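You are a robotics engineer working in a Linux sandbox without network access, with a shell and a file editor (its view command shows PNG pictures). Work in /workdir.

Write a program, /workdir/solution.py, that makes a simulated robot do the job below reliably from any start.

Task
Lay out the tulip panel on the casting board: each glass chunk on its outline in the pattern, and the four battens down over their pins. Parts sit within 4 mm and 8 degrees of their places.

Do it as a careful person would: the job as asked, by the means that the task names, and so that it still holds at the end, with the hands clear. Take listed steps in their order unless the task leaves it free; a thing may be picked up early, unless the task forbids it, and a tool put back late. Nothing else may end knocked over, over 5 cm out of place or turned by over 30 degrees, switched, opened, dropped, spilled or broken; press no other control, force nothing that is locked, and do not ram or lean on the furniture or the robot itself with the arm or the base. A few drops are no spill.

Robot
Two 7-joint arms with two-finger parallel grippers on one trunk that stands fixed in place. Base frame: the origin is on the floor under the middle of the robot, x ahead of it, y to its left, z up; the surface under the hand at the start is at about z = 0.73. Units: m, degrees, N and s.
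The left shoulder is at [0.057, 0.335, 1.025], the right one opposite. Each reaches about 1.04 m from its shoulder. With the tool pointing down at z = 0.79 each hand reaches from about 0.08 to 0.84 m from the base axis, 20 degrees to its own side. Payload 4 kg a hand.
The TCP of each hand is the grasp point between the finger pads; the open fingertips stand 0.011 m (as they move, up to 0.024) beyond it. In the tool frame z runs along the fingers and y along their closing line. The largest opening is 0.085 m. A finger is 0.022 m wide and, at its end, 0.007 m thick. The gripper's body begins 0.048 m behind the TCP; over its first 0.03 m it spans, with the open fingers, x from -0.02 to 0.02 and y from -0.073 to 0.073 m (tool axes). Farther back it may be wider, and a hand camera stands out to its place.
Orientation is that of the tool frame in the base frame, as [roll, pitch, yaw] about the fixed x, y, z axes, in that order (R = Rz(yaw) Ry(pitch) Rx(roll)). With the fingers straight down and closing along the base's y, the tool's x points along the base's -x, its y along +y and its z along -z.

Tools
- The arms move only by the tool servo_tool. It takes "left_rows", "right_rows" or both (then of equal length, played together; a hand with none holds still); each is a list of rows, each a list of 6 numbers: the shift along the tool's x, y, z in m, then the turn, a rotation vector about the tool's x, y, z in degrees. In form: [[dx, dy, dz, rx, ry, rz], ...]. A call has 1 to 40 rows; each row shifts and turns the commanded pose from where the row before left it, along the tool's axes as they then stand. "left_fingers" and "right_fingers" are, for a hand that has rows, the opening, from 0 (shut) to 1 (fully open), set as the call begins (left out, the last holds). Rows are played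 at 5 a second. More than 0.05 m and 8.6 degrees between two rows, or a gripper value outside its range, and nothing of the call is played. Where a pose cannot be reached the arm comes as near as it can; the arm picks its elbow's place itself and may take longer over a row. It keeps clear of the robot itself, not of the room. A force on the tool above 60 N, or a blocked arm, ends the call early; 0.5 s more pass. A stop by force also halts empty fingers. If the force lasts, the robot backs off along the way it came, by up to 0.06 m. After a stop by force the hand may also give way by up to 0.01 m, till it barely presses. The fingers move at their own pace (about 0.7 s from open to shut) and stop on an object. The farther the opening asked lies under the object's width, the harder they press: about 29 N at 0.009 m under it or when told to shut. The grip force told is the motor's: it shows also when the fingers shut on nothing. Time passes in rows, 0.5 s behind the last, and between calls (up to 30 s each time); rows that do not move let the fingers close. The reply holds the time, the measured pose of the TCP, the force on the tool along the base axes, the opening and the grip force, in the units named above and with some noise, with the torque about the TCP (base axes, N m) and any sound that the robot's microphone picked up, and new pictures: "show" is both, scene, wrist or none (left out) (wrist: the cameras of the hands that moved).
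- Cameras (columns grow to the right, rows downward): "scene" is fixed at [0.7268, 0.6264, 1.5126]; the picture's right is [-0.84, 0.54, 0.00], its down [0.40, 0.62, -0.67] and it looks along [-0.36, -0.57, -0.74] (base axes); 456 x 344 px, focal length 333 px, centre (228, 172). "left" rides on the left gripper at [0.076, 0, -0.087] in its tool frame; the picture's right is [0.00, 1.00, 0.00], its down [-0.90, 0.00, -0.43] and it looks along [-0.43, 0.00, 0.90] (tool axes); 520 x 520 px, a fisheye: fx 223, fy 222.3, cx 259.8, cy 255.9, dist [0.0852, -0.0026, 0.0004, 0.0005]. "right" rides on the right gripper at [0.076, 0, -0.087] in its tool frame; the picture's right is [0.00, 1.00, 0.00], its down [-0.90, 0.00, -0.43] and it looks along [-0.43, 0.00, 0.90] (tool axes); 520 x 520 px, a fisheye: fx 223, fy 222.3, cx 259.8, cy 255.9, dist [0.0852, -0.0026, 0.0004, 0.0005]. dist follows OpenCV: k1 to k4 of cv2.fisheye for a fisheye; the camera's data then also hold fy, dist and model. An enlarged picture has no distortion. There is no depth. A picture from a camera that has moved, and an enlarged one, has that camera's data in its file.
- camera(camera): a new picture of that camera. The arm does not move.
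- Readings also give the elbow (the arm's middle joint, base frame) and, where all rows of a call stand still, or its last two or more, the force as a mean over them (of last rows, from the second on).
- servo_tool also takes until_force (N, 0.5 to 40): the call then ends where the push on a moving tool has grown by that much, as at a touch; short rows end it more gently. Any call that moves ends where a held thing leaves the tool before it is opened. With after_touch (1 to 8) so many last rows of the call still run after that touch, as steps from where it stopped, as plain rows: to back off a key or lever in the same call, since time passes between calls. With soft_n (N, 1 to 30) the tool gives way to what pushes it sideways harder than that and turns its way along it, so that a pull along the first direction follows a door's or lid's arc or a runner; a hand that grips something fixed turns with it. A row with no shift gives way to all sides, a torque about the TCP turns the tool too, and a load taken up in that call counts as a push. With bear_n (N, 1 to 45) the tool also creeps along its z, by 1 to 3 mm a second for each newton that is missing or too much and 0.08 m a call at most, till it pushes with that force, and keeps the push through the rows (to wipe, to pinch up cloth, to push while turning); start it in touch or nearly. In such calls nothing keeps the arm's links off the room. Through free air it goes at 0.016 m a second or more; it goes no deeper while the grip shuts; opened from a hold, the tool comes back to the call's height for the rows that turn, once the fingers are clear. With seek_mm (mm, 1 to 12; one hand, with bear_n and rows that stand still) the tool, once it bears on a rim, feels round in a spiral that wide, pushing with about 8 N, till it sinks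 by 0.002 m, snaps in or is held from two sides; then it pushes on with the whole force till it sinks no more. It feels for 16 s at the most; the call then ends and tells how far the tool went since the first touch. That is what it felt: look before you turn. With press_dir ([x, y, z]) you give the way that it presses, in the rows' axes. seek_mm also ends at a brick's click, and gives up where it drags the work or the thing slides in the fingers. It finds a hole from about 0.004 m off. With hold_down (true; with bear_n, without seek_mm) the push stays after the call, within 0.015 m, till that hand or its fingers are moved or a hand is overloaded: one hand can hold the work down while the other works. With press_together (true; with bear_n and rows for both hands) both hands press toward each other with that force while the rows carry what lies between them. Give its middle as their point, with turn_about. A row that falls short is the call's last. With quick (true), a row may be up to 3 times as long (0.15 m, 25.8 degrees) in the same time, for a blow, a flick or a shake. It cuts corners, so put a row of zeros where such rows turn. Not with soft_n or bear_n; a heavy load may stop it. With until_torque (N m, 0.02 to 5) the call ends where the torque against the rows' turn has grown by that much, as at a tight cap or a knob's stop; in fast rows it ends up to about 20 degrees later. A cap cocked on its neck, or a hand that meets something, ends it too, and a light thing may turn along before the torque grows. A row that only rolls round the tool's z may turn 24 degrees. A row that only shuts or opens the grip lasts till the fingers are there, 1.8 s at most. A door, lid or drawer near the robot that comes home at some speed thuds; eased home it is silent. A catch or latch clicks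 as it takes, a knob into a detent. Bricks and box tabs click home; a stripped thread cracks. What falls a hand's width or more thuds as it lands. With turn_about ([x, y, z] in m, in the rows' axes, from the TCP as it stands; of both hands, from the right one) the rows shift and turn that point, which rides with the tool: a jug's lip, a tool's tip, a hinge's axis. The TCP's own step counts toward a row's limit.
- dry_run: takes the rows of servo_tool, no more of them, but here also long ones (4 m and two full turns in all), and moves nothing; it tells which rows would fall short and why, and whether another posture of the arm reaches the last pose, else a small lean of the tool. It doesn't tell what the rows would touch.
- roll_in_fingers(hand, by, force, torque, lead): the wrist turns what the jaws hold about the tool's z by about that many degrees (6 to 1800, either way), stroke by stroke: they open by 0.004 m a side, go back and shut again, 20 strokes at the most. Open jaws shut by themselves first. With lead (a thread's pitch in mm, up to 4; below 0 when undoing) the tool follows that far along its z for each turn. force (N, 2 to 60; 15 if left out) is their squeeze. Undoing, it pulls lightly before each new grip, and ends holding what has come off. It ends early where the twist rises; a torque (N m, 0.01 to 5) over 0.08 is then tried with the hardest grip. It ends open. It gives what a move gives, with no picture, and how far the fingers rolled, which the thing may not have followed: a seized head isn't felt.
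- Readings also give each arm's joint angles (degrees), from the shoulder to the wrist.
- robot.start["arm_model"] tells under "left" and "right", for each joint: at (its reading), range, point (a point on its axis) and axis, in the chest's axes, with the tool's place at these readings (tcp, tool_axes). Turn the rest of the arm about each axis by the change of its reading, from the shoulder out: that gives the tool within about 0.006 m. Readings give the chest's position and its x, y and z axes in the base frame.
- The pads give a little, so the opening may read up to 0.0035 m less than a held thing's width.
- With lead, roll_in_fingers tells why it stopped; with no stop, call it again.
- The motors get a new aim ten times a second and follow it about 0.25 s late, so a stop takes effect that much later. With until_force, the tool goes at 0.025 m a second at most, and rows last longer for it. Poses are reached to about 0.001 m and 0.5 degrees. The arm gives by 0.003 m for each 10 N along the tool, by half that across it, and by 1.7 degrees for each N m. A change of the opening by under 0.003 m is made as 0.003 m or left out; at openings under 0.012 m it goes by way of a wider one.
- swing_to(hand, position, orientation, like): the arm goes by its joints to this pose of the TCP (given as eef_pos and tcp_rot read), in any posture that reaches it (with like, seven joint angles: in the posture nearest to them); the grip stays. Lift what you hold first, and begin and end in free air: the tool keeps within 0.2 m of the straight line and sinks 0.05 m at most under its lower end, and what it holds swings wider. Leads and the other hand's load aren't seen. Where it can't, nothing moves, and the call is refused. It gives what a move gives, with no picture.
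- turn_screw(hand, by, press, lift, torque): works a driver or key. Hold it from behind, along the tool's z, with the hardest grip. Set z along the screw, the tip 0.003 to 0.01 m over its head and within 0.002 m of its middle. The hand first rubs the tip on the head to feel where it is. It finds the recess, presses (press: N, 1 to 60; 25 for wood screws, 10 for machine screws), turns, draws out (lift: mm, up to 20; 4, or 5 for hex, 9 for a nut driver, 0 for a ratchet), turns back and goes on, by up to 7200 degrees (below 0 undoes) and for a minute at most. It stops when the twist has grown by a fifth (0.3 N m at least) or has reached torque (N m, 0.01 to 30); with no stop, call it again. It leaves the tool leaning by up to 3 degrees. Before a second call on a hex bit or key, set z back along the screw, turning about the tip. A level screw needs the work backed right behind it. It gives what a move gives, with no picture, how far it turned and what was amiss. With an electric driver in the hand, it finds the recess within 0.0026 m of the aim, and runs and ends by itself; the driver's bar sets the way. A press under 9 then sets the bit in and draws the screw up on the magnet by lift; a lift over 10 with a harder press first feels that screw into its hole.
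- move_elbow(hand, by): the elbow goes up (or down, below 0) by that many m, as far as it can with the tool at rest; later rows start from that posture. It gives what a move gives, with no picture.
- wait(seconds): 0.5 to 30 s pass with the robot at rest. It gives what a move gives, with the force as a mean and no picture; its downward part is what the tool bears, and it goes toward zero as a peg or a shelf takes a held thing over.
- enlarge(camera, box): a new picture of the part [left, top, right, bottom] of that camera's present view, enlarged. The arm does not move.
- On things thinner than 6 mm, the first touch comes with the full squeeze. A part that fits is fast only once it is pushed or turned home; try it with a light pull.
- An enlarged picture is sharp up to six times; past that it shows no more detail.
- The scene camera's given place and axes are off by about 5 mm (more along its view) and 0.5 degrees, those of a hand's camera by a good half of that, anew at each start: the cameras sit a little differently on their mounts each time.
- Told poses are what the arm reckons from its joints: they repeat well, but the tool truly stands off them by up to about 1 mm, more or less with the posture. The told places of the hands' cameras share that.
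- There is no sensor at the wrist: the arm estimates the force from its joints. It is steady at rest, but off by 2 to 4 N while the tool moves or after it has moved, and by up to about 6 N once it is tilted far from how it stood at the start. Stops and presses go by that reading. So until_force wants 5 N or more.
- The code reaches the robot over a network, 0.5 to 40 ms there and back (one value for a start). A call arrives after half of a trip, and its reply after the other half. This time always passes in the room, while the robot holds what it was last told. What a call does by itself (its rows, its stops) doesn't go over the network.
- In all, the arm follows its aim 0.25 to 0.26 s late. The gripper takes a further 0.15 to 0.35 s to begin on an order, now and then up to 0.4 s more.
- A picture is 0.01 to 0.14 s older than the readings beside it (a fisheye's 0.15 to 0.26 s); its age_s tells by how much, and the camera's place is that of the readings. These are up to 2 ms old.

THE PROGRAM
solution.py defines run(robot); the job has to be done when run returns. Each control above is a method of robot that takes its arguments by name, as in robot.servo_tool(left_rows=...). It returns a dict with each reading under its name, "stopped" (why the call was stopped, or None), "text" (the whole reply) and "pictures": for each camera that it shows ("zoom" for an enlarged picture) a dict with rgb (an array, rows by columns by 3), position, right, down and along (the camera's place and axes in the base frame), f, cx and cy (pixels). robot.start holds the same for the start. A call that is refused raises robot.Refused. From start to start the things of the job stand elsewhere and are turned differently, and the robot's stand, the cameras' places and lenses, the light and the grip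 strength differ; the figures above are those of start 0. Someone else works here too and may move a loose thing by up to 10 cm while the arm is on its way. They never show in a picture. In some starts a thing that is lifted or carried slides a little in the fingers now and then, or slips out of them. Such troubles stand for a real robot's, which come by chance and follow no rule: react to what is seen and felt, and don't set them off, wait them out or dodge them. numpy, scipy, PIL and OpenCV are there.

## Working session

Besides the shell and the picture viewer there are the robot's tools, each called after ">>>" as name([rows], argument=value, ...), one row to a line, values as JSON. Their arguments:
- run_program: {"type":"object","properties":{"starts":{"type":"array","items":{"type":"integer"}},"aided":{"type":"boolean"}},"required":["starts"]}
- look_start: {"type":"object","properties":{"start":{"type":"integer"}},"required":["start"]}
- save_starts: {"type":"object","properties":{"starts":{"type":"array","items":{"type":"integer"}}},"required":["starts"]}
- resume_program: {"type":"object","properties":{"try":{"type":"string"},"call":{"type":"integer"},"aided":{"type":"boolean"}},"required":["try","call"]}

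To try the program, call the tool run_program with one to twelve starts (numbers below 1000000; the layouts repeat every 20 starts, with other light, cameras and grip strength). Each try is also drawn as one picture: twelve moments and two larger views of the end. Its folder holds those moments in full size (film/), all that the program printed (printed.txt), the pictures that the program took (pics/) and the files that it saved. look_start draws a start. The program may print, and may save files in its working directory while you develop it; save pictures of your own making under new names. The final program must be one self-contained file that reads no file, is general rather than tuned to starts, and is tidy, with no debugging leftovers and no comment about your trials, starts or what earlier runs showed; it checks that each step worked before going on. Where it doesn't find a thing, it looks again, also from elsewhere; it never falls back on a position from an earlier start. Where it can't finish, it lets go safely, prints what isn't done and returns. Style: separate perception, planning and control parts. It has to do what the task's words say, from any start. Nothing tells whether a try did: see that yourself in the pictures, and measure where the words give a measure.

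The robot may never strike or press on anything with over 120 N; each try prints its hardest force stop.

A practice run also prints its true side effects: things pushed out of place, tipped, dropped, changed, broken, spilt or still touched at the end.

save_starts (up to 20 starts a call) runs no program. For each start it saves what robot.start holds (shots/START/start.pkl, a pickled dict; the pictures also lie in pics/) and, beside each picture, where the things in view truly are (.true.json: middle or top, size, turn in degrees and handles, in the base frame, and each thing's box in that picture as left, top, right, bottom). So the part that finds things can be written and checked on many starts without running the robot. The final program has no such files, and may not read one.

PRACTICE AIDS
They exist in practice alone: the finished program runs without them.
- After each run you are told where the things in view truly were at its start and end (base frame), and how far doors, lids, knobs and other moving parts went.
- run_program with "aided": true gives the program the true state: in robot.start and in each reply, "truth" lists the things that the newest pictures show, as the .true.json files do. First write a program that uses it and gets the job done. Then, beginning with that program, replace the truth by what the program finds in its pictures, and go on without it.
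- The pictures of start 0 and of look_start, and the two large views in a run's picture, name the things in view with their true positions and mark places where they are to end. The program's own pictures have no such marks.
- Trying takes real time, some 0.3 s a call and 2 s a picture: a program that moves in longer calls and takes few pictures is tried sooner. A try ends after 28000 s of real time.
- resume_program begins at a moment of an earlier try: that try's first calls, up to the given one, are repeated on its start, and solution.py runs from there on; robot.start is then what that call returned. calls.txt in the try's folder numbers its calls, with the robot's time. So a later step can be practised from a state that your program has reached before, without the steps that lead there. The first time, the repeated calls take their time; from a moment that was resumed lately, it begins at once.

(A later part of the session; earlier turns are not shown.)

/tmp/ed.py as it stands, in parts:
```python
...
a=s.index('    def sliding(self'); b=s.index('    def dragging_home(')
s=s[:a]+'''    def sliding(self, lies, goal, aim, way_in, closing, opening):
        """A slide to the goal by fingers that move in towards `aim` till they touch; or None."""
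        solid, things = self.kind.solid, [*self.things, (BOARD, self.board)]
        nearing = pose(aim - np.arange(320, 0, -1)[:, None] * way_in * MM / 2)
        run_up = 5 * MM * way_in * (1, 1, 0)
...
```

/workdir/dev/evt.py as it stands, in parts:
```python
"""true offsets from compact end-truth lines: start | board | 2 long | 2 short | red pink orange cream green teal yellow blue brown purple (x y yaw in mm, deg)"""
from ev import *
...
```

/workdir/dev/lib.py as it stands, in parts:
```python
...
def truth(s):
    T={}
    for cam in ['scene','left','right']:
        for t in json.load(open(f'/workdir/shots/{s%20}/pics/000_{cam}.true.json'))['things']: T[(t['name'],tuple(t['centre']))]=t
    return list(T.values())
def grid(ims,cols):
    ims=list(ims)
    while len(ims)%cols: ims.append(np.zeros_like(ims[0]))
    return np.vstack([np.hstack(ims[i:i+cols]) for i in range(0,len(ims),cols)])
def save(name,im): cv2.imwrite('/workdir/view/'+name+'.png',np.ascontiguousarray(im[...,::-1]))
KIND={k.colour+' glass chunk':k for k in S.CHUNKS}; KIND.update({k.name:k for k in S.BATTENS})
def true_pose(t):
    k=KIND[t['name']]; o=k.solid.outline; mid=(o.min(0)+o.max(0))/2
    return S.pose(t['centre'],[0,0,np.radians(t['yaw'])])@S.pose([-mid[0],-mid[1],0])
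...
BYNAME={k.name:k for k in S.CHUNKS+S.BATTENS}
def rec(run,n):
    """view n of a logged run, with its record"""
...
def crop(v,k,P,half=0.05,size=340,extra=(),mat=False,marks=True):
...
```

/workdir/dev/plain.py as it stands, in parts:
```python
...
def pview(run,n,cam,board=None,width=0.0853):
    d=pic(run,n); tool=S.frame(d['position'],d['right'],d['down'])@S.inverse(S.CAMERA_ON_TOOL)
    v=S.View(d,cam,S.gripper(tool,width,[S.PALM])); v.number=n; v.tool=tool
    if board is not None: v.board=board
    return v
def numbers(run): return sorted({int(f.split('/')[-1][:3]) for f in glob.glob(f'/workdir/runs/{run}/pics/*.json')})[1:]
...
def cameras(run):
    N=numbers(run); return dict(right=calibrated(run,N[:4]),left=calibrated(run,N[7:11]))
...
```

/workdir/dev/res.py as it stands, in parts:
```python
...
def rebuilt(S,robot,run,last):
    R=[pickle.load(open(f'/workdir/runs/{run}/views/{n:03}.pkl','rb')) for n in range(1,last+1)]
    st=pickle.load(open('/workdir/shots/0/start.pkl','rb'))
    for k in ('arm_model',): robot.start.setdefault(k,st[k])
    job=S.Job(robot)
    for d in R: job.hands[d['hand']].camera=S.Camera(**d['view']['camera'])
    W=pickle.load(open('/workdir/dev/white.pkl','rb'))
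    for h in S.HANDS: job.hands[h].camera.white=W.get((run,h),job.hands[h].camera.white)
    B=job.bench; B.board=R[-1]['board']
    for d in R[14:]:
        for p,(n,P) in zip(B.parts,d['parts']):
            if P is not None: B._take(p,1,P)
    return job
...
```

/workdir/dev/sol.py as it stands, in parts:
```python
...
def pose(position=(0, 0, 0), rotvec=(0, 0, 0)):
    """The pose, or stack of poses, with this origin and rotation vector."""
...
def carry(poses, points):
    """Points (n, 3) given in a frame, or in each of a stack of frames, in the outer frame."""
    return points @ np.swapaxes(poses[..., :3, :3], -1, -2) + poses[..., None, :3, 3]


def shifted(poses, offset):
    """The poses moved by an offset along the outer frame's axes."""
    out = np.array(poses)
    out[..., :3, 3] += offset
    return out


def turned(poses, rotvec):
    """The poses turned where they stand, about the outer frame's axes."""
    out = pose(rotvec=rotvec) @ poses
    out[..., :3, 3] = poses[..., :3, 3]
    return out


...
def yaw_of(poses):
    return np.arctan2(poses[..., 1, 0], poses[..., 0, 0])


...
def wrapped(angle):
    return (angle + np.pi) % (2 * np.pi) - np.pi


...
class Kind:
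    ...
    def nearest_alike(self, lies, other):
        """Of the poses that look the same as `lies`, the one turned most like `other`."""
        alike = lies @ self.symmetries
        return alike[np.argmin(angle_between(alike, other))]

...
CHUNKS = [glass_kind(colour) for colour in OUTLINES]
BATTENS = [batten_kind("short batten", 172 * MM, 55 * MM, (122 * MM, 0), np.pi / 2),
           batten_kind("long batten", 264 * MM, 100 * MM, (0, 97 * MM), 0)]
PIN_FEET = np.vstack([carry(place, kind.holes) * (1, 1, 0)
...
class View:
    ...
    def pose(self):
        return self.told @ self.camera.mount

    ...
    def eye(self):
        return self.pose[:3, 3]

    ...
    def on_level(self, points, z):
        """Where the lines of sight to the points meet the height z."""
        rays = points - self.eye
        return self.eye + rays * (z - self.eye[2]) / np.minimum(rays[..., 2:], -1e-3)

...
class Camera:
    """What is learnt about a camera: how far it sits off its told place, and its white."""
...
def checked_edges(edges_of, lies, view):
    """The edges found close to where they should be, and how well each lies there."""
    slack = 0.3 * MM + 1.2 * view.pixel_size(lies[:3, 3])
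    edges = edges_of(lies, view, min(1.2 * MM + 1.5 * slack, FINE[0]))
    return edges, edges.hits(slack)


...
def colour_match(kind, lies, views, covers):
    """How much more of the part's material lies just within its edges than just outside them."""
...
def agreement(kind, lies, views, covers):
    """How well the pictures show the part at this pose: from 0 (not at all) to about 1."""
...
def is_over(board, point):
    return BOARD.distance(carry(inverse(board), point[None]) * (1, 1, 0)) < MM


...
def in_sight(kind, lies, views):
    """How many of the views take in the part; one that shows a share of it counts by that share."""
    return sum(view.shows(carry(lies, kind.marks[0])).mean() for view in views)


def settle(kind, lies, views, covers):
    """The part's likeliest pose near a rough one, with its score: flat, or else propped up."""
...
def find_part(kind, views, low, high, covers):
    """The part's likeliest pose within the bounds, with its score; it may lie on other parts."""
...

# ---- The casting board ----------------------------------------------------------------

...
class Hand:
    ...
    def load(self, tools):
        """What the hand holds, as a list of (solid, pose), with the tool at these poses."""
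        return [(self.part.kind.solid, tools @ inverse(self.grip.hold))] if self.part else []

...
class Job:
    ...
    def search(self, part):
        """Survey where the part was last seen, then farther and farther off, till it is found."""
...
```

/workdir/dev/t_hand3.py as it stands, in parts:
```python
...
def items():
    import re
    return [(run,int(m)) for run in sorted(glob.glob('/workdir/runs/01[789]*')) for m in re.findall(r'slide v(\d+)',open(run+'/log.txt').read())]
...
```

View /workdir/view/p118b.png

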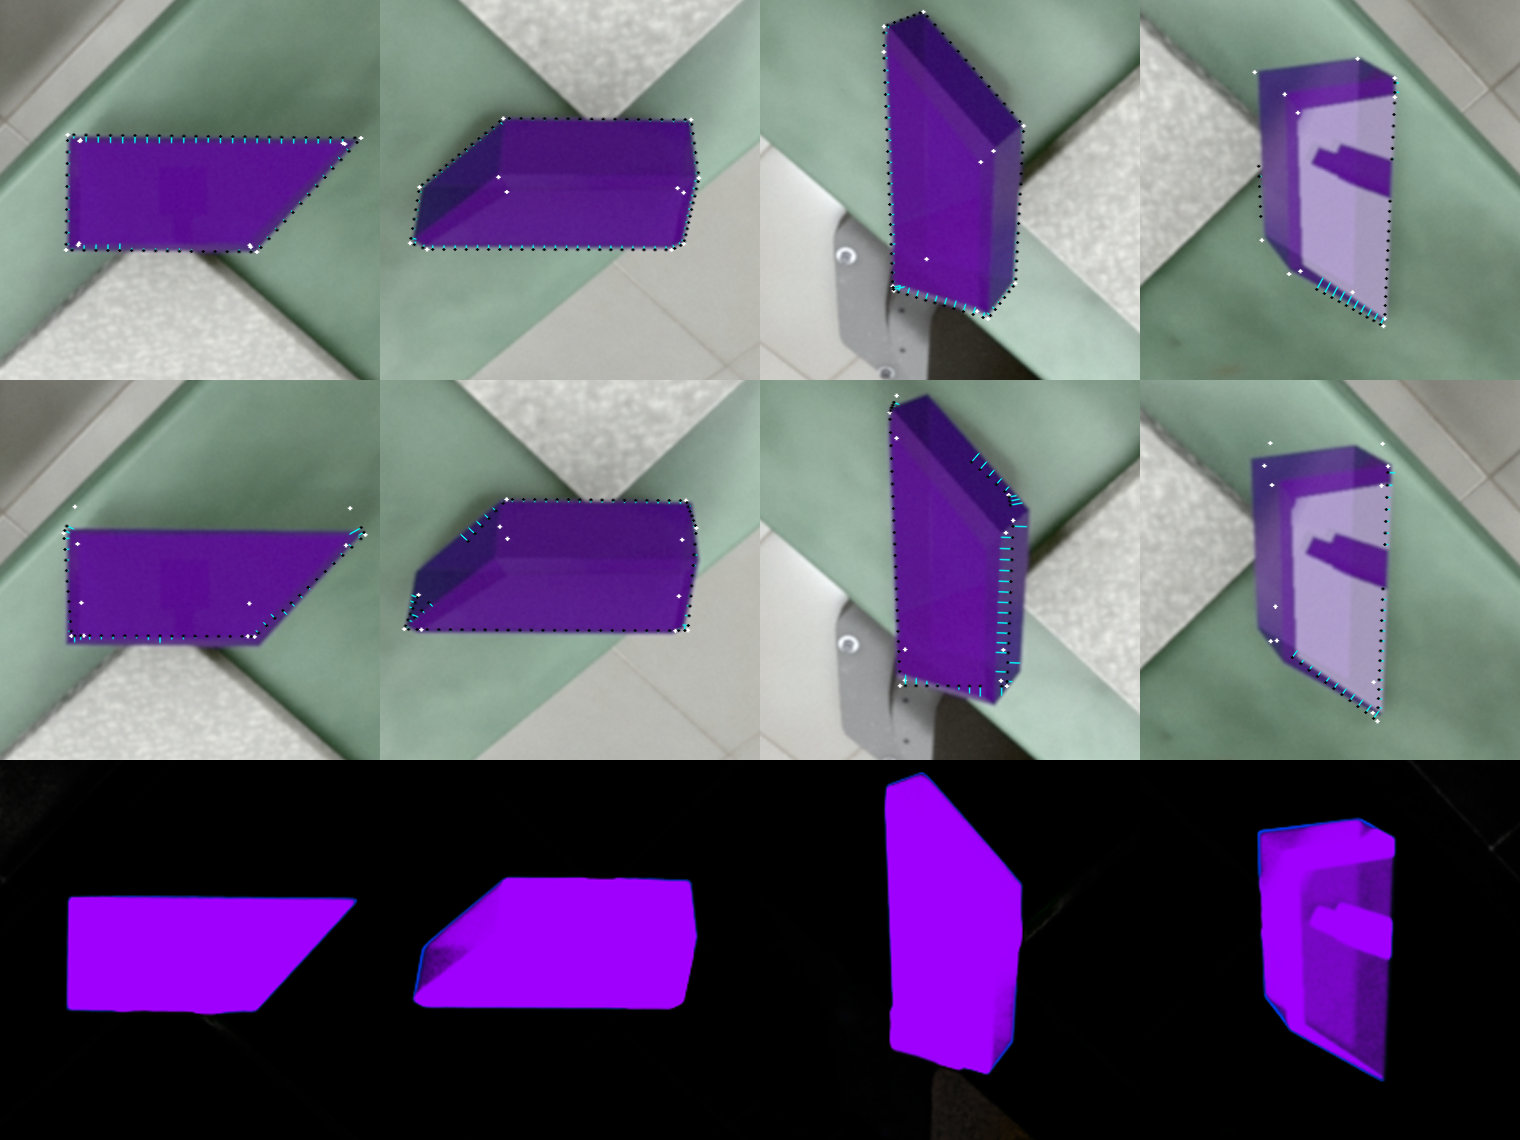

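```bash
cd /workdir/dev; cat > t_118c.py <<'E'
from plain import *
run='035_start118'; C=cameras(run)
calls=[l.split() for l in open(f'/workdir/runs/{run}/calls.txt')]
pc=[c for c in calls if c[-1] in('enlarge','camera')]
out=[]
for n,c in zip(numbers(run),pc):
    if float(c[1])>800: break
    d=json.load(open(glob.glob(f'/workdir/runs/{run}/pics/{n:03}_*.json')[0])); e=np.array(d['position']); a=np.array(d['along']); t=e+a*(0.75-e[2])/a[2]
    out.append(f"{n}:t{float(c[1]):.0f}({t[0]*1000:.0f},{t[1]*1000:.0f})h{(e[2]-.73)*1000:.0f}")
print(' '.join(out))
E
python t_118c.py; cat t_settle.py; cat t_study.py
```

```text
4:t13(492,-96)h235 7:t16(428,-95)h236 9:t19(495,-41)h236 12:t23(426,-41)h236 14:t26(453,-364)h290 17:t29(462,-360)h290 19:t33(453,-355)h290 23:t52(424,-31)h234 26:t55(492,-31)h233 28:t58(424,-86)h235 31:t62(490,-85)h233 33:t65(455,247)h290 36:t69(462,242)h289 38:t73(455,237)h289 41:t105(454,-64)h291 43:t109(464,-59)h289 46:t113(454,-53)h289 48:t116(557,8)h289 51:t123(560,-5)h289 53:t127(566,1)h288 55:t129(459,-58)h251 58:t132(458,-60)h252 60:t135(454,-59)h252 63:t143(455,-57)h252 66:t151(318,7)h289 68:t155(329,0)h290 70:t159(318,-4)h290 73:t161(453,-59)h252 75:t169(455,-57)h252 78:t172(459,-58)h251 80:t175(458,-60)h252 84:t183(565,-240)h288 86:t187(559,-245)h291 89:t194(558,-236)h290 91:t199(317,-237)h292 94:t206(319,-244)h292 96:t210(325,-240)h289 100:t217(559,236)h288 102:t224(559,247)h288 104:t228(567,240)h289 107:t240(327,240)h288 109:t244(320,237)h289 111:t251(318,245)h289 114:t265(468,220)h176 116:t270(467,219)h174 118:t276(468,219)h176 121:t281(468,219)h174 123:t288(461,-59)h288 125:t292(455,-64)h289 128:t299(454,-55)h290 130:t301(557,7)h288 132:t308(559,-4)h288 134:t312(565,1)h288 136:t314(459,-58)h252 139:t317(457,-62)h251 141:t321(454,-59)h251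 143:t328(456,-57)h251 146:t336(318,7)h290 148:t340(327,1)h290 150:t344(318,-5)h290 152:t346(453,-59)h251 155:t353(455,-56)h252 157:t356(457,-58)h251 159:t360(457,-60)h251 162:t368(566,-241)h289 165:t372(558,-244)h292 167:t379(557,-236)h289 169:t382(317,-237)h291 171:t386(326,-239)h290 173:t390(318,-246)h290 177:t398(556,235)h289 179:t405(560,246)h288 181:t409(566,242)h288 184:t425(578,254)h183 186:t430(576,248)h183 188:t436(573,252)h183 190:t442(580,251)h182 193:t448(468,220)h176 195:t454(469,219)h175 197:t459(468,219)h175 199:t464(468,219)h175 201:t469(586,154)h184 204:t475(586,153)h185 206:t482(566,155)h197 209:t488(600,150)h125 212:t492(550,-73)h175 214:t494(456,-59)h251 216:t500(456,-56)h251 223:t516(552,-83)h220 225:t522(557,-82)h219 227:t528(553,-77)h221 230:t534(555,-86)h220 232:t542(623,342)h185 234:t548(622,341)h186 236:t558(635,316)h198 240:t564(622,346)h126 243:t571(505,-68)h175 248:t583(507,-86)h219 250:t588(515,-83)h219 253:t594(367,148)h185 255:t599(368,150)h184 257:t610(367,149)h185 259:t616(368,149)h184 261:t624(355,147)h199 265:t629(390,154)h126 268:t633(370,149)h289 270:t637(362,155)h289 272:t644(361,143)h289 274:t654(368,149)h185 276:t659(368,149)h185 279:t666(369,148)h184 281:t672(369,148)h185 283:t682(363,144)h185 285:t688(363,145)h184 287:t694(364,145)h184 289:t700(361,145)h185 292:t711(352,143)h199 295:t717(384,149)h125 298:t722(426,-109)h176 303:t734(429,-110)h220 305:t739(422,-112)h219 307:t746(427,-114)h219 310:t752(425,-107)h219 312:t763(372,275)h175 314:t768(374,285)h172 316:t779(347,282)h199 319:t785(380,279)h125 323:t792(472,-117)h175
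"""settle() on the recorded measure views of flat parts, against the truth; usage: t_settle.py tag"""
from lib import *
from multiprocessing import Pool
cv2.setNumThreads(1)
def bbmid(k,P):
    o=k.solid.outline; mid=(o.min(0)+o.max(0))/2; return S.carry(P,np.array([[*mid,0]]))[0]
def items():
    import re
    out=[]
    for run in sorted(glob.glob('/workdir/runs/018*')):
        for l in open(run+'/log.txt'):
            m=re.search(r' board [lr] v(\d+),(\d+) ',l) or re.search(r'find .* v(\d+),(\d+) ',l)
            if m: out.append((run,int(m[1]),int(m[2])))
    return sorted(set(out))
def one(it):
    V=[rec(it[0],n) for n in it[1:]]; out=[]
    target=S.carry(V[0].pose,S.UP[None]*0.2)[0]
    for i,(n,P) in enumerate(V[0].d['parts']):
        k=BYNAME[n]
        if P is None or np.linalg.norm((P[:3,3]-target)[:2])>0.08 or S.in_sight(k,P,V)<1.5: continue
        ts=[t for v in V for t in v.d['truth'] if KIND.get(t['name']) is k and t['tilt']==0 and np.linalg.norm(bbmid(k,P)-t['centre'])<0.008]
        if not ts: continue
        C=[(BYNAME[m].solid,Q) for j,(m,Q) in enumerate(V[0].d['parts']) if Q is not None and j!=i]
        sc,F=S.settle(k,P,V,C); e=(bbmid(k,F)-ts[0]['centre'])*1000
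        out.append((it,n,sc,np.linalg.norm(e),np.degrees(k.tilt(F)),S.is_over(V[0].board,P[:3,3])))
    return out
if __name__=='__main__':
    R=sum(Pool(2).map(one,items()),[]); pickle.dump(R,open(f'settle_{sys.argv[1]}.pkl','wb'))
    for nm,sel in (('glass off',lambda r:'chunk' in r[1] and not r[5]),('glass on',lambda r:'chunk' in r[1] and r[5]),('wood',lambda r:'batten' in r[1])):
        A=np.array([r[2:5] for r in R if sel(r)])
        print(nm,len(A),'score',np.percentile(A[:,0],[0,1,5,25,50]),'err',np.percentile(A[:,1],[50,90,99,100]),'tilted',(A[:,2]>1).sum())
from lib import *
import re,os
cv2.setNumThreads(1)
def cases(runs):
    for run in runs:
        run=os.path.basename(run)
        if os.path.exists(f'/workdir/runs/{run}/studies.txt'):
            for l in open(f'/workdir/runs/{run}/studies.txt'):
                name,nums,c=eval(l); yield run,name,nums
        else:
            for l in open(f'/workdir/runs/{run}/log.txt'):
                m=re.search(r'find (\w+ \w+) v(\d+),(\d+) ',l)
                if m: yield run,m[1],[int(m[2]),int(m[3])]
def bbmid(k,P):
    o=k.solid.outline; mid=(o.min(0)+o.max(0))/2; return S.carry(P,np.array([[*mid,0]]))[0]
def nearest_truth(k,V,c):
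    ts=[t for v in V for t in v.d['truth'] if KIND.get(t['name']) is k]
    return min(ts,key=lambda t:np.linalg.norm(c-t['centre'])) if ts else None
def errs(k,P,t):
    A=k.nearest_alike(P,S.pose(t['centre'],[0,0,np.radians(t['yaw'])]))
    tilt=min(np.degrees(np.arccos(np.clip((P@k.symmetries)[:,2,2],-1,1))),key=lambda a:abs(a-t['tilt']))
    return np.r_[(bbmid(k,A)-t['centre'])*1000,np.degrees(S.wrapped(S.yaw_of(A)-np.radians(t['yaw']))) if t['tilt']<50 else 0,tilt-t['tilt']]
def aim(V): return np.mean([v.on_level(v.eye+v.told[:3,2],0.755) for v in V],0)
def covers_of(V,k,c): return [(s,P) for s,P in V[0].covers if not (s is k.solid and np.linalg.norm(P[:3,3]-c)<0.02)]
if __name__=='__main__':
    E=[];SC=[];T=[]
    for run,name,nums in cases(sum([sorted(glob.glob('/workdir/runs/'+a+'*')) for a in sys.argv[1:]],[])):
        V=[rec(run,n) for n in nums]; k=BYNAME[name]
        if not V: continue
        c=aim(V); t=nearest_truth(k,V,c)
        r=0.06+k.radius; t0=time.time()
        cov=covers_of(V,k,c)
        if k.is_batten and not V[0].covers: cov=[(KIND[q['name']].solid,true_pose(q)) for q in V[0].d['truth'] if q['name'] in KIND and q['centre']!=t['centre']]
        sc,P=S.find_part(k,V,c[:2]-r,c[:2]+r,cov); T.append(time.time()-t0)
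        there=t is not None and np.linalg.norm(c-t['centre'])<0.08
        if not there: print(run,name,nums,f'ABSENT {sc:.2f}'); continue
        if P is None: print(run,name,nums,'NONE'); continue
        e=errs(k,P,t); bad=(np.abs(e)>[2.2,2.2,1.5,2.5,2.5]).any() or (t['tilt']==0 and e[4]>0.1)
        if bad or sc<0.6: print(run,name,nums,f'{sc:.2f} t{t["tilt"]}',e.round(1),'BAD'*bool(bad))
        E.append(e); SC.append(sc)
    print(len(E),'median',np.median(E,0),'mad',np.median(np.abs(E-np.median(E,0)),0),'scores',np.percentile(SC,[0,10,50,90]),'time',np.mean(T))
```

```bash
cd /workdir/dev; cat > t_118d.py <<'E'
from plain import *
from functools import partial
run='035_start118'; C=cameras(run)
cam,board=C['left']
T=dict(red=(369,278,83),pink=(622,345,21),orange=(372,149,-79),cream=(371,214,-96),green=(469,370,89),teal=(580,249,-34),yellow=(467,218,27),blue=(582,153,-98),brown=(477,151,-173))
P0={c:true_pose(dict(name=c+' glass chunk',centre=[x/1000,y/1000,.751],yaw=a)) for c,(x,y,a) in T.items()}
for nums in (33,36,38),(100,102,104),(177,179,181),(184,186),(114,116):
    V=[pview(run,n,cam,board) for n in nums]; print(nums)
    for c,P in P0.items():
        k=BYNAME[c+' chunk']
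        if len(nums)==2 and c!={184:'teal',114:'yellow'}[nums[0]]: continue
        s,F=S.settle(k,P,V,[])
        o=[]
        for v in V:
            e,h=S.checked_edges(partial(S.part_edges,k,[]),F,v)
            o.append(f'pl{(e.plain*e.trust).sum()/(e.trust.sum()+1e-9):.2f} h{h.sum()/(e.trust.sum()+1e-9):.2f} o{np.average(e.offset,weights=e.plain*e.trust+1e-9)*1000 if len(h) else 0:.1f}')
        print(f'  {c:7s}{s:.2f} col{S.colour_match(k,F,V,[]):.2f}',((F-P)[:3,3]*1000).round(1),' | '.join(o))
k=BYNAME['teal chunk']
V=[pview(run,n,cam,board) for n in (100,102,104,184)]
save('p118d',grid([crop(v,k,P0['teal'],size=380,half=0.07) for v in V]+[crop(v,k,P0['teal'],size=380,half=.07,mat=True,marks=False) for v in V],4))
E
python t_118d.py
```

```text
(33, 36, 38)
  red    0.40 col0.90 [ 1.4 -0.2  0. ] pl0.75 h0.43 o-1.2 | pl0.86 h0.38 o-1.6 | pl0.81 h0.41 o-1.3
  pink   0.64 col0.88 [-0.8 -0.   0. ] pl0.84 h0.71 o-0.6 | pl0.76 h0.63 o-0.2 | pl0.84 h0.63 o-1.0
  orange 0.53 col0.82 [ 0.2 -0.1  0. ] pl0.95 h0.60 o-1.1 | pl0.76 h0.52 o-1.1 | pl0.97 h0.51 o-1.1
  cream  0.53 col0.85 [-0.1 -0.6  0. ] pl0.74 h0.71 o-0.2 | pl0.40 h0.24 o-0.0 | pl0.61 h0.55 o0.3
  green  0.42 col0.75 [ 0.1 -0.1  0. ] pl0.81 h0.43 o-1.3 | pl0.84 h0.45 o-1.4 | pl0.72 h0.40 o-1.4
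  teal   0.34 col0.83 [0.5 0.3 0. ] pl0.86 h0.55 o-1.7 | pl0.96 h0.28 o-1.6 | pl0.72 h0.33 o-1.4
  yellow 0.36 col0.92 [0.9 0.3 0. ] pl0.84 h0.35 o-1.5 | pl0.62 h0.38 o-1.2 | pl0.78 h0.38 o-1.3
  blue   0.57 col0.93 [0.2 0.2 0. ] pl0.92 h0.57 o-1.3 | pl0.76 h0.59 o-0.8 | pl0.93 h0.61 o-1.0
  brown  0.46 col0.53 [0.2 0.5 0. ] pl0.99 h0.49 o-1.4 | pl0.57 h0.44 o-0.7 | pl0.93 h0.47 o-1.2
(100, 102, 104)
  red    0.50 col0.84 [ 1.9 -0.4  0. ] pl0.78 h0.58 o-0.7 | pl0.69 h0.50 o-0.9 | pl0.86 h0.44 o-1.5
  pink   0.69 col0.90 [0.6 0.  0. ] pl0.80 h0.61 o-0.9 | pl0.78 h0.70 o-0.4 | pl0.91 h0.82 o-0.1
  orange 0.61 col0.80 [ 0.2 -0.3  0. ] pl0.81 h0.62 o-0.7 | pl0.93 h0.65 o-0.9 | pl0.77 h0.64 o-0.7
  cream  0.43 col0.84 [-0.7 -0.3  0. ] pl0.60 h0.55 o0.2 | pl0.48 h0.42 o-0.4 | pl0.43 h0.28 o0.3
  green  0.73 col0.86 [0.9 0.1 0. ] pl0.95 h0.82 o-0.1 | pl0.96 h0.66 o-0.9 | pl1.00 h0.89 o-0.9
  teal   0.31 col0.74 [0.4 0.4 0. ] pl0.85 h0.45 o-1.2 | pl0.62 h0.30 o-1.4 | pl0.70 h0.18 o-1.9
  yellow 0.35 col0.83 [1.4 0.2 0. ] pl0.73 h0.45 o-1.0 | pl0.80 h0.42 o-1.3 | pl0.48 h0.23 o-1.4
  blue   0.47 col0.90 [0.2 0.1 0. ] pl0.92 h0.56 o-1.1 | pl0.97 h0.55 o-1.3 | pl0.51 h0.31 o-1.2
  brown  0.53 col0.68 [ 1. -0.  0.] pl0.98 h0.53 o-1.1 | pl0.98 h0.63 o-1.1 | pl0.70 h0.46 o-1.1
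(177, 179, 181)
  red    0.51 col0.84 [ 1.1 -0.1  0. ] pl0.80 h0.60 o-0.7 | pl0.69 h0.52 o-0.9 | pl0.86 h0.44 o-1.6
  pink   0.71 col0.90 [ 0.1 -0.5  0. ] pl0.80 h0.62 o-0.9 | pl0.79 h0.70 o-0.4 | pl0.91 h0.87 o-0.1
  orange 0.62 col0.81 [-1.1 -0.3  0. ] pl0.79 h0.61 o-0.6 | pl0.95 h0.65 o-0.9 | pl0.77 h0.66 o-0.6
  cream  0.40 col0.82 [-2.  -0.1  0. ] pl0.60 h0.55 o0.3 | pl0.44 h0.38 o-0.3 | pl0.42 h0.21 o0.2
  green  0.73 col0.85 [ 0.4 -0.1  0. ] pl0.93 h0.82 o-0.2 | pl0.97 h0.65 o-1.0 | pl1.00 h0.94 o-0.8
  teal   0.28 col0.77 [-0.6  0.2  0. ] pl0.87 h0.44 o-1.3 | pl0.61 h0.26 o-1.5 | pl0.78 h0.15 o-2.0
  yellow 0.36 col0.82 [ 0.5 -0.   0. ] pl0.72 h0.46 o-1.0 | pl0.79 h0.42 o-1.3 | pl0.47 h0.23 o-1.4
  blue   0.45 col0.91 [-0.9 -0.2  0. ] pl0.93 h0.51 o-1.2 | pl0.95 h0.53 o-1.3 | pl0.59 h0.34 o-1.2
  brown  0.53 col0.67 [-0.1 -0.3  0. ] pl0.97 h0.54 o-1.1 | pl0.99 h0.63 o-1.1 | pl0.64 h0.44 o-0.9
(184, 186)
  teal   0.45 col0.87 [0.3 1.1 0. ] pl0.79 h0.40 o-0.9 | pl0.80 h0.52 o-0.7
(114, 116)
  yellow 0.50 col0.91 [0.9 0.9 0. ] pl0.71 h0.56 o-0.4 | pl0.74 h0.50 o-0.6
```

View /workdir/view/p118d.png

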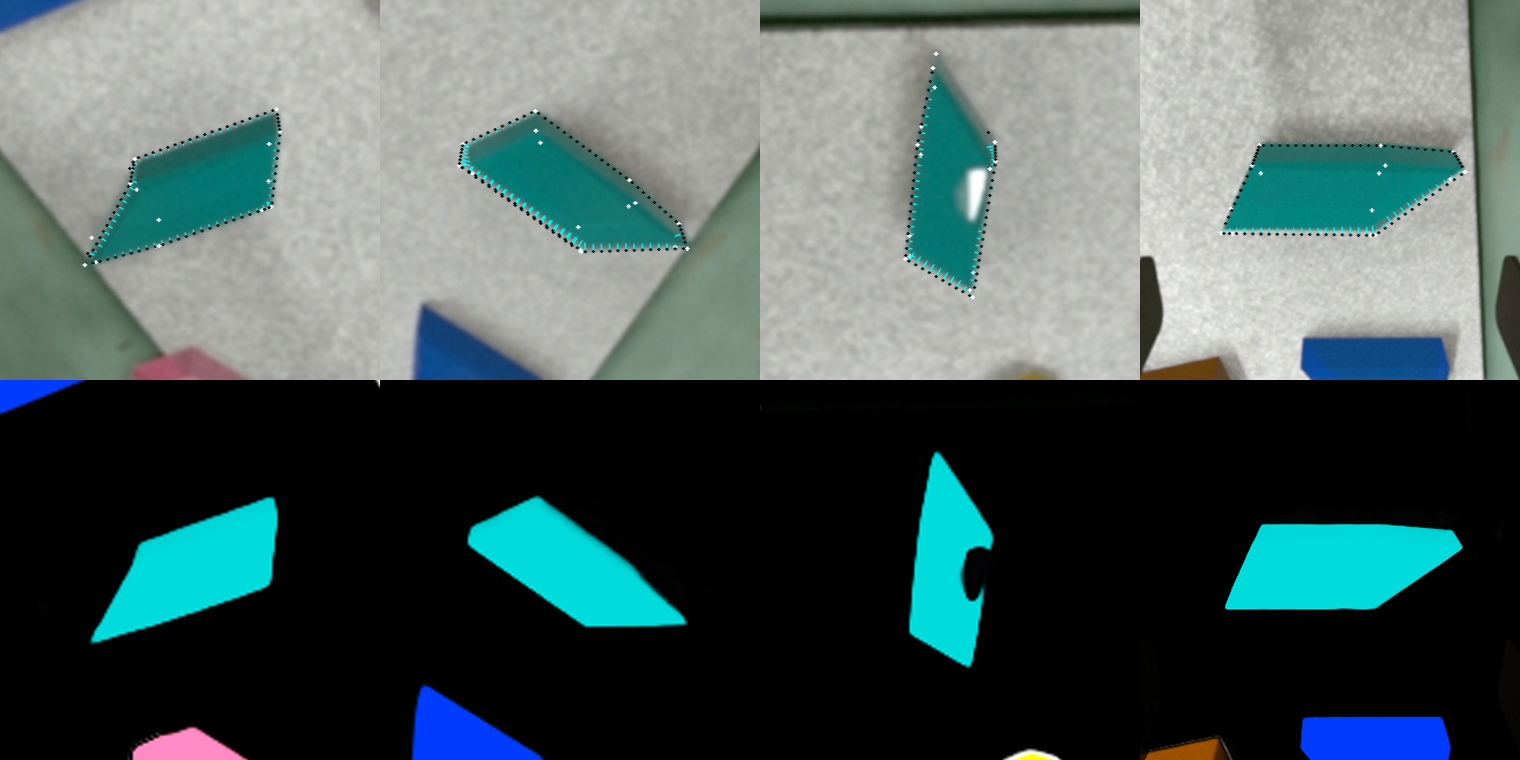

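```bash
cd /workdir; for r in runs/*; do n=$(ls $r/views 2>/dev/null | wc -l); [ $n -gt 0 ] && echo -n "$(basename $r):$n "; done; echo; ls runs | tail -40 | tr '\n' ' '; df -h /workdir | tail -1; cat dev/t_bias.py | head -50; cat dev/t_ghost.py | head -40; free -g
```

```text
011_start0:271 011_start1:294 015_start43:16 015_start45:32 015_start48:28 015_start50:34 015_start53:34 015_start55:30 016_start23:120 016_start64:151 017_start28:122 017_start65:114 017_start70:128 017_start75:7 018_start62:145 018_start66:116 018_start67:108 018_start69:122 018_start71:118 018_start72:130 018_start73:135 018_start75:122 019_start74:134 019_start76:160 019_start77:132 019_start78:135 019_start79:145 019_start80:165 019_start81:128 019_start90:151 021_start76:37 022_start76:35 023_start76:124 024_start76:241 024_start82:130 024_start83:149 024_start84:153 024_start85:285 024_start88:140 024_start93:148 024_start99:145 025_start76:43 026_start41:122 026_start47:179 026_start49:140 026_start52:154 026_start54:130 026_start58:147 026_start76:146 026_start85:507 027_start42:131 027_start44:142 027_start46:129 027_start51:128 027_start56:130 027_start57:130 027_start59:127 027_start85:175 029_start106:356 029_start60:157 029_start61:124 029_start63:130 029_start68:158 029_start86:124 029_start87:134 029_start89:143 030_start106:12 031_start106:33 032_start76:45 033_start106:161 033_start91:136 033_start92:132 033_start94:122 033_start95:136 033_start96:144 033_start97:124 033_start98:138 
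028_start107 029_start106 029_start60 029_start61 029_start63 029_start68 029_start86 029_start87 029_start89 030_start106 031_start106 032_start76 033_start106 033_start91 033_start92 033_start94 033_start95 033_start96 033_start97 033_start98 034_start108 034_start109 034_start110 034_start111 034_start112 034_start113 034_start114 034_start115 035_start116 035_start117 035_start118 035_start119 035_start120 035_start121 035_start122 035_start123 035_start124 035_start125 035_start126 035_start127 /dev/vda        252G   12G   70G  14% /
from lib import *
L=pickle.load(open('/workdir/runs/005_start0/log.pkl','rb'))
views,poses=pickle.load(open('/workdir/dev/ba.pkl','rb'))
k=0
for i,(t,r) in enumerate(L):
    if t=='boardzoom':
        h='left' if 'left' in L[i-1][1]['pictures'] else 'right'
        cam=S.Camera()
        P=np.eye(4); P[:3,3],P[:3,:3]=poses[k]; k+=1
        out=[]
        for v in (mkview(r,h,cam,'zoom',L[i-1][1]),mkview(L[i-1][1],h,cam)):
            B=v.pose@S.inverse(P)
            eye=P[:3,3]
            us=v.shows(S.carry(B,S.MARK_POINTS))&(~S.MARK_ON_RIM|(((S.MARK_POINTS-eye)*S.MARK_NORMALS).sum(1)>0))
            idx,rays=S.find_marks(v,B,us,0.0015)
            w=rays@B[:3,:3]; hits=eye-w*eye[2]/w[:,2:]
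            m=((hits-S.MARK_POINTS[idx])*S.MARK_NORMALS[idx]).sum(1)*1000
            rim=S.MARK_ON_RIM[idx]
            f=lambda x:(len(x),round(float(np.median(x)),2),round(float(np.median(abs(x-np.median(x)))),2)) if len(x) else None
            out+=[int((us&~S.MARK_ON_RIM).sum()),f(m[~rim]),f(m[rim])]
        print(h,eye,out)
from lib import *
from collections import defaultdict
W=pickle.load(open('white.pkl','rb')); R=defaultdict(list)
for run in sorted({r for r,h in W}):
    N=len(glob.glob('/workdir/runs/'+run+'/views/*.pkl')); done=0; n=16
    while n<N and done<3:
        n+=1; a=rec(run,n)
        if n==N: break
        b=rec(run,n+1)
        if not(a.d['stack'][-1]==b.d['stack'][-1]=='measure' and a.d['hand']==b.d['hand'] and a.d['current']==b.d['current']): continue
        P=[Q for nm,Q in a.d['parts'] if nm==a.d['current']][0]
        if P is None or not S.is_over(a.board,P[:3,3]): continue
        for v in a,b: v.camera.white=W[run,v.d['hand']]
        for k in S.CHUNKS+S.BATTENS:
            for home in a.board@k.places:
                if any(Q is not None and S.is_over(a.board,Q[:3,3]) for nm,Q in a.d['parts'] if nm==k.name) or np.linalg.norm((home-P)[:3,3])>0.11: continue
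                s,L=S.settle(k,home,[a,b],a.covers)
                if k.is_near(L,home,0.004,8*S.DEG): R[k.name].append(s)
        done+=1; n+=22
for k,x in R.items(): print(k,len(x),np.percentile(x,[50,90,100]))
               total        used        free      shared  buff/cache   available
Mem:               3           0           3           0           0           3
Swap:              0           0           0
```

```bash
cd /workdir/dev; cat > bench.py <<'E'
"""settle() on recorded view groups, against the truth.  usage: bench.py tag [variant]"""
from plain import *
import re,os
from multiprocessing import Pool
cv2.setNumThreads(1)
W=pickle.load(open('/workdir/dev/white.pkl','rb'))
def bbmid(k,P):
    o=k.solid.outline; mid=(o.min(0)+o.max(0))/2; return S.carry(P,np.array([[*mid,0]]))[0]
def aided_groups():
    out=[]
    for run in sorted(glob.glob('/workdir/runs/0[123][0-9]_*')):
        name=os.path.basename(run)
        if name[:3] not in ('018','019','024','026','027','029','033') or name in('024_start85','026_start85','024_start76','026_start76','029_start106'): continue
        G=[]
        for l in open(run+'/log.txt'):
            m=re.search(r' v(\d+(?:,\d+)+) ',l)
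            if m and (g:=tuple(map(int,m[1].split(',')))) not in G: G.append(g)
        out+=[(name,g) for g in G]
    return out
def cams(run):
    f=f'/workdir/dev/builds/cam_{run}.pkl'
    if not os.path.exists(f): pickle.dump({h:(c.mount,c.white,b) for h,(c,b) in cameras(run).items()},open(f,'wb'))
    return {h:(S.Camera(m,w),b) for h,(m,w,b) in pickle.load(open(f,'rb')).items()}
NAMES=['casting board']+['long batten']*2+['short batten']*2+[c+' glass chunk' for c in 'red pink orange cream green teal yellow blue brown purple'.split()]
END={}
for f in 't028','t034','t035':
    for l in open(f'/workdir/dev/{f}.txt'):
        s,rest=l.split(':'); P=[list(map(float,p.split())) for p in rest.split(';')]
        END[f'{f[1:]}_start{s}']=[dict(name=n,centre=[p[0]/1000,p[1]/1000,.760 if 'batten' in n else .759],yaw=p[2],tilt=0) for n,p in zip(NAMES,P)]
def plain_groups():
    out=[]
    for run in END:
        N=numbers(run); out+=[(run,('right',*N[4:7])),(run,('left',*N[11:14])),(run,('end',*N[-4:]))]
    return out
def load_group(it):
    run,g=it
    if isinstance(g[0],str):
        C=cams(run)
        if g[0]=='end':
            T=END[run]; best=None
            for h,(cam,b) in C.items():
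                V=[pview(run,n,cam,b) for n in g[1:]]
                sc=sum(S.agreement(KIND[t['name']],true_pose(t),V,[]) for t in T[5:])
                if best is None or sc>best[0]: best=(sc,V,h)
            return best[1],T,best[2]
        return [pview(run,n,*C[g[0]]) for n in g[1:]],truth(int(run.split('start')[1])),g[0]
    V=[rec(run,n) for n in g]
    for v in V: v.camera.white=W.get((run,v.d['hand']),v.camera.white)
    T={(t['name'],tuple(t['centre'])):t for v in V for t in v.d['truth']}
    return V,list(T.values()),V[0].d['hand']
def one(it):
    V,T,hand=load_group(it); out=[]
    T=[t for t in T if t['name'] in KIND]
    aim=np.mean([v.on_level(v.eye+v.told[:3,2],0.755) for v in V],0); high=V[0].eye[2]-0.73
    typ='survey' if high>0.275 else 'inspect' if len(V)==4 and high>.24 else 'measure'
    rng=np.random.default_rng(abs(hash(it[1][1:]))%2**31)
    flat=[(t,true_pose(t)) for t in T if t['tilt']==0]
    for t in T:
        k=KIND[t['name']]; d=np.linalg.norm((aim-t['centre'])[:2])
        if d>dict(survey=.2,inspect=.15,measure=.03)[typ]: continue
        C=[(KIND[q['name']].solid,P) for q,P in flat if q is not t]
        if t['tilt']==0:
            P=true_pose(t)
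            if S.in_sight(k,P,V)<1.5: continue
            sc,F=S.settle(k,S.turned(S.shifted(P,np.r_[rng.normal(0,.0015,2),0]),S.UP*rng.normal(0,.03)),V,C)
        else:
            c=np.array(t['centre']); sc,F=S.find_part(k,V,c[:2]-.07,c[:2]+.07,C)
            if F is None: F=S.pose()
        tilt=min(np.abs(np.degrees(np.arccos(np.clip((F@k.symmetries)[:,2,2],-1,1)))-t['tilt']))
        yaw=abs(np.degrees(S.wrapped(S.yaw_of(k.nearest_alike(F,true_pose(t)))-np.radians(t['yaw']))))
        F=k.nearest_alike(F,true_pose(t))
        out.append(dict(it=it,hand=hand,name=k.name,typ=typ,on=bool(S.is_over(V[0].board,np.array(t['centre']))),tilt=t['tilt'],score=sc,err=(bbmid(k,F)-t['centre'])*1000,dtilt=tilt,dyaw=yaw,col=S.colour_match(k,F,V,C)))
    return out
def report(R):
    from collections import defaultdict
    G=defaultdict(list)
    for r in R: G['wood' if 'batten' in r['name'] else 'cream' if 'cream' in r['name'] else 'glass','tilt' if r['tilt'] else 'on' if r['on'] else 'off','meas' if r['typ']=='measure' else 'far'].append(r)
    for g in sorted(G):
        x=G[g]; s=np.array([r['score'] for r in x]); e=np.array([np.linalg.norm(r['err']) for r in x])
        print(f"{' '.join(g):16s}{len(x):5d} score",np.percentile(s,[0,1,5,25,50]),f'<.38:{(s<.38).sum():3d} <.55:{(s<.55).sum():4d}','err',np.percentile(e,[50,90,99]),'rms%.3f'%np.sqrt((np.minimum(e,3)**2).mean()),'yaw99 %.1f'%np.percentile([r['dyaw'] for r in x],99),'badtilt',sum(r['dtilt']>3 for r in x))
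def items(): 
    A=aided_groups(); return A[::int(os.environ.get('STEP',2))]+plain_groups()
if __name__=='__main__':
    if len(sys.argv)>2:
        import variants; getattr(variants,sys.argv[2])(S,*map(float,sys.argv[3:]))
    t0=time.time(); I=items()
    R=sum(Pool(2).map(one,I,chunksize=4),[]); pickle.dump(R,open(f'builds/bench_{sys.argv[1]}.pkl','wb'))
    print(len(I),'groups',round(time.time()-t0),'s'); report(R)
E
export OMP_NUM_THREADS=1 OPENBLAS_NUM_THREADS=1; timeout 570 python bench.py base
```

```text
(no output)
```

```bash
cd /workdir/dev; export OMP_NUM_THREADS=1 OPENBLAS_NUM_THREADS=1; ls builds/cam_* 2>/dev/null | wc -l; python - <<'E'
from bench import *
A=aided_groups(); P=plain_groups(); print(len(A),len(P))
for it in A[:12:2]+A[40:52:3]+P[:3]:
    t0=time.time(); r=one(it); print(it,len(r),round(time.time()-t0,2))
E
```

```text
6
2054 84
('018_start62', (5, 6, 7)) 4 2.45
('018_start62', (15, 16)) 1 0.39
('018_start62', (21, 22)) 1 0.4
('018_start62', (27, 28)) 1 0.38
('018_start62', (33, 34)) 1 0.39
('018_start62', (39, 40)) 1 0.39
('018_start62', (122, 123)) 1 1.47
('018_start62', (130, 131)) 1 0.41
('018_start62', (140, 141)) 1 0.42
('018_start66', (12, 13, 14)) 9 1.55
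('028_start100', ('right', 14, 17, 19)) 4 0.99
('028_start100', ('left', 33, 36, 38)) 9 4.24
('028_start100', ('end', 425, 427, 429, 431)) 14 4.01
```

```bash
cd /workdir/dev; export OMP_NUM_THREADS=1 OPENBLAS_NUM_THREADS=1; sed -i "s/os.environ.get('STEP',2)/os.environ.get('STEP',3)/" bench.py; python bench.py base
```

```text
Still running in the background as job /tmp/bash_jobs.1000/2f3a513fcc36 (pid 26185).
```

```bash
cd /workdir/dev; cat /tmp/bash_jobs.1000/2f3a513fcc36/std{out,err}; python - <<'E'
import pickle,numpy as np
from collections import defaultdict
R=pickle.load(open('builds/bench_base.pkl','rb'))
G=defaultdict(list)
for r in R:
    if 'chunk' in r['name'] and not r['on'] and r['typ']=='survey' and not r['tilt']: G[r['it'][0],r['hand']].append(r['score'])
x=sorted((round(np.median(v),2),k[0][4:],k[1][0],len(v),round(min(v),2)) for k,v in G.items() if len(v)>3)
print(len(x),[tuple(map(str,i)) for i in x[:12]]); print(np.percentile([i[0] for i in x],[10,50,90]))
E
```

```text
769 groups 864 s
cream off far      51 score [0.46 0.46 0.48 0.53 0.56] <.38:  0 <.55:  21 err [0.95 1.52 2.17] rms1.095 yaw99 0.9 badtilt 0
cream off meas     19 score [0.53 0.54 0.57 0.59 0.62] <.38:  0 <.55:   1 err [0.71 1.01 1.23] rms0.758 yaw99 0.7 badtilt 0
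cream on far       66 score [0.52 0.57 0.61 0.64 0.68] <.38:  0 <.55:   1 err [0.72 1.34 1.53] rms0.858 yaw99 1.1 badtilt 0
cream on meas      23 score [0.68 0.68 0.69 0.78 0.82] <.38:  0 <.55:   0 err [0.69 1.11 1.6 ] rms0.812 yaw99 0.9 badtilt 0
cream tilt meas     1 score [0.64 0.64 0.64 0.64 0.64] <.38:  0 <.55:   0 err [0.8 0.8 0.8] rms0.804 yaw99 77.0 badtilt 0
glass off far     421 score [0.25 0.36 0.44 0.56 0.64] <.38:  7 <.55:  91 err [1.03 1.82 2.67] rms1.230 yaw99 2.0 badtilt 0
glass off meas    152 score [0.47 0.53 0.55 0.64 0.7 ] <.38:  0 <.55:   8 err [0.63 1.14 1.94] rms0.767 yaw99 1.2 badtilt 0
glass on far      577 score [0.31 0.39 0.48 0.63 0.7 ] <.38:  4 <.55:  70 err [0.8  1.51 2.28] rms1.017 yaw99 1.3 badtilt 0
glass on meas     179 score [0.42 0.51 0.54 0.69 0.77] <.38:  0 <.55:  10 err [0.64 1.21 1.88] rms0.826 yaw99 1.2 badtilt 0
glass tilt far     18 score [0.2  0.2  0.22 0.41 0.62] <.38:  3 <.55:   7 err [ 1.27 11.15 31.38] rms1.629 yaw99 167.4 badtilt 3
glass tilt meas    37 score [0.41 0.41 0.43 0.52 0.58] <.38:  0 <.55:  13 err [0.79 1.15 3.98] rms0.974 yaw99 58.7 badtilt 1
wood off far      188 score [0.93 0.96 1.04 1.07 1.09] <.38:  0 <.55:   0 err [0.76 1.43 1.93] rms0.919 yaw99 0.8 badtilt 0
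wood off meas      60 score [0.94 0.94 0.95 0.99 1.02] <.38:  0 <.55:   0 err [0.67 1.11 1.53] rms0.771 yaw99 0.6 badtilt 0
wood on far       163 score [0.85 0.92 0.97 1.07 1.1 ] <.38:  0 <.55:   0 err [0.92 1.67 2.08] rms1.088 yaw99 0.7 badtilt 0
wood on meas       73 score [0.9  0.9  0.92 0.98 1.02] <.38:  0 <.55:   0 err [0.68 1.17 1.65] rms0.794 yaw99 0.7 badtilt 0
wood tilt far      27 score [0.7  0.7  0.7  0.74 0.94] <.38:  0 <.55:   0 err [0.77 1.8  3.17] rms1.252 yaw99 0.6 badtilt 0
wood tilt meas     15 score [0.21 0.27 0.54 0.72 0.81] <.38:  1 <.55:   1 err [ 0.62  1.01 12.37] rms0.996 yaw99 3.6 badtilt 1
54 [('0.46', 'start118', 'l', '9', '0.34'), ('0.47', 'start85', 'l', '8', '0.25'), ('0.5', 'start106', 'l', '9', '0.36'), ('0.5', 'start107', 'l', '9', '0.4'), ('0.5', 'start127', 'l', '9', '0.41'), ('0.53', 'start100', 'l', '8', '0.43'), ('0.54', 'start113', 'l', '8', '0.46'), ('0.55', 'start110', 'l', '7', '0.34'), ('0.55', 'start124', 'l', '9', '0.45'), ('0.56', 'start57', 'l', '9', '0.41'), ('0.57', 'start102', 'l', '10', '0.44'), ('0.57', 'start80', 'l', '8', '0.47')]
[0.533 0.64  0.717]
```

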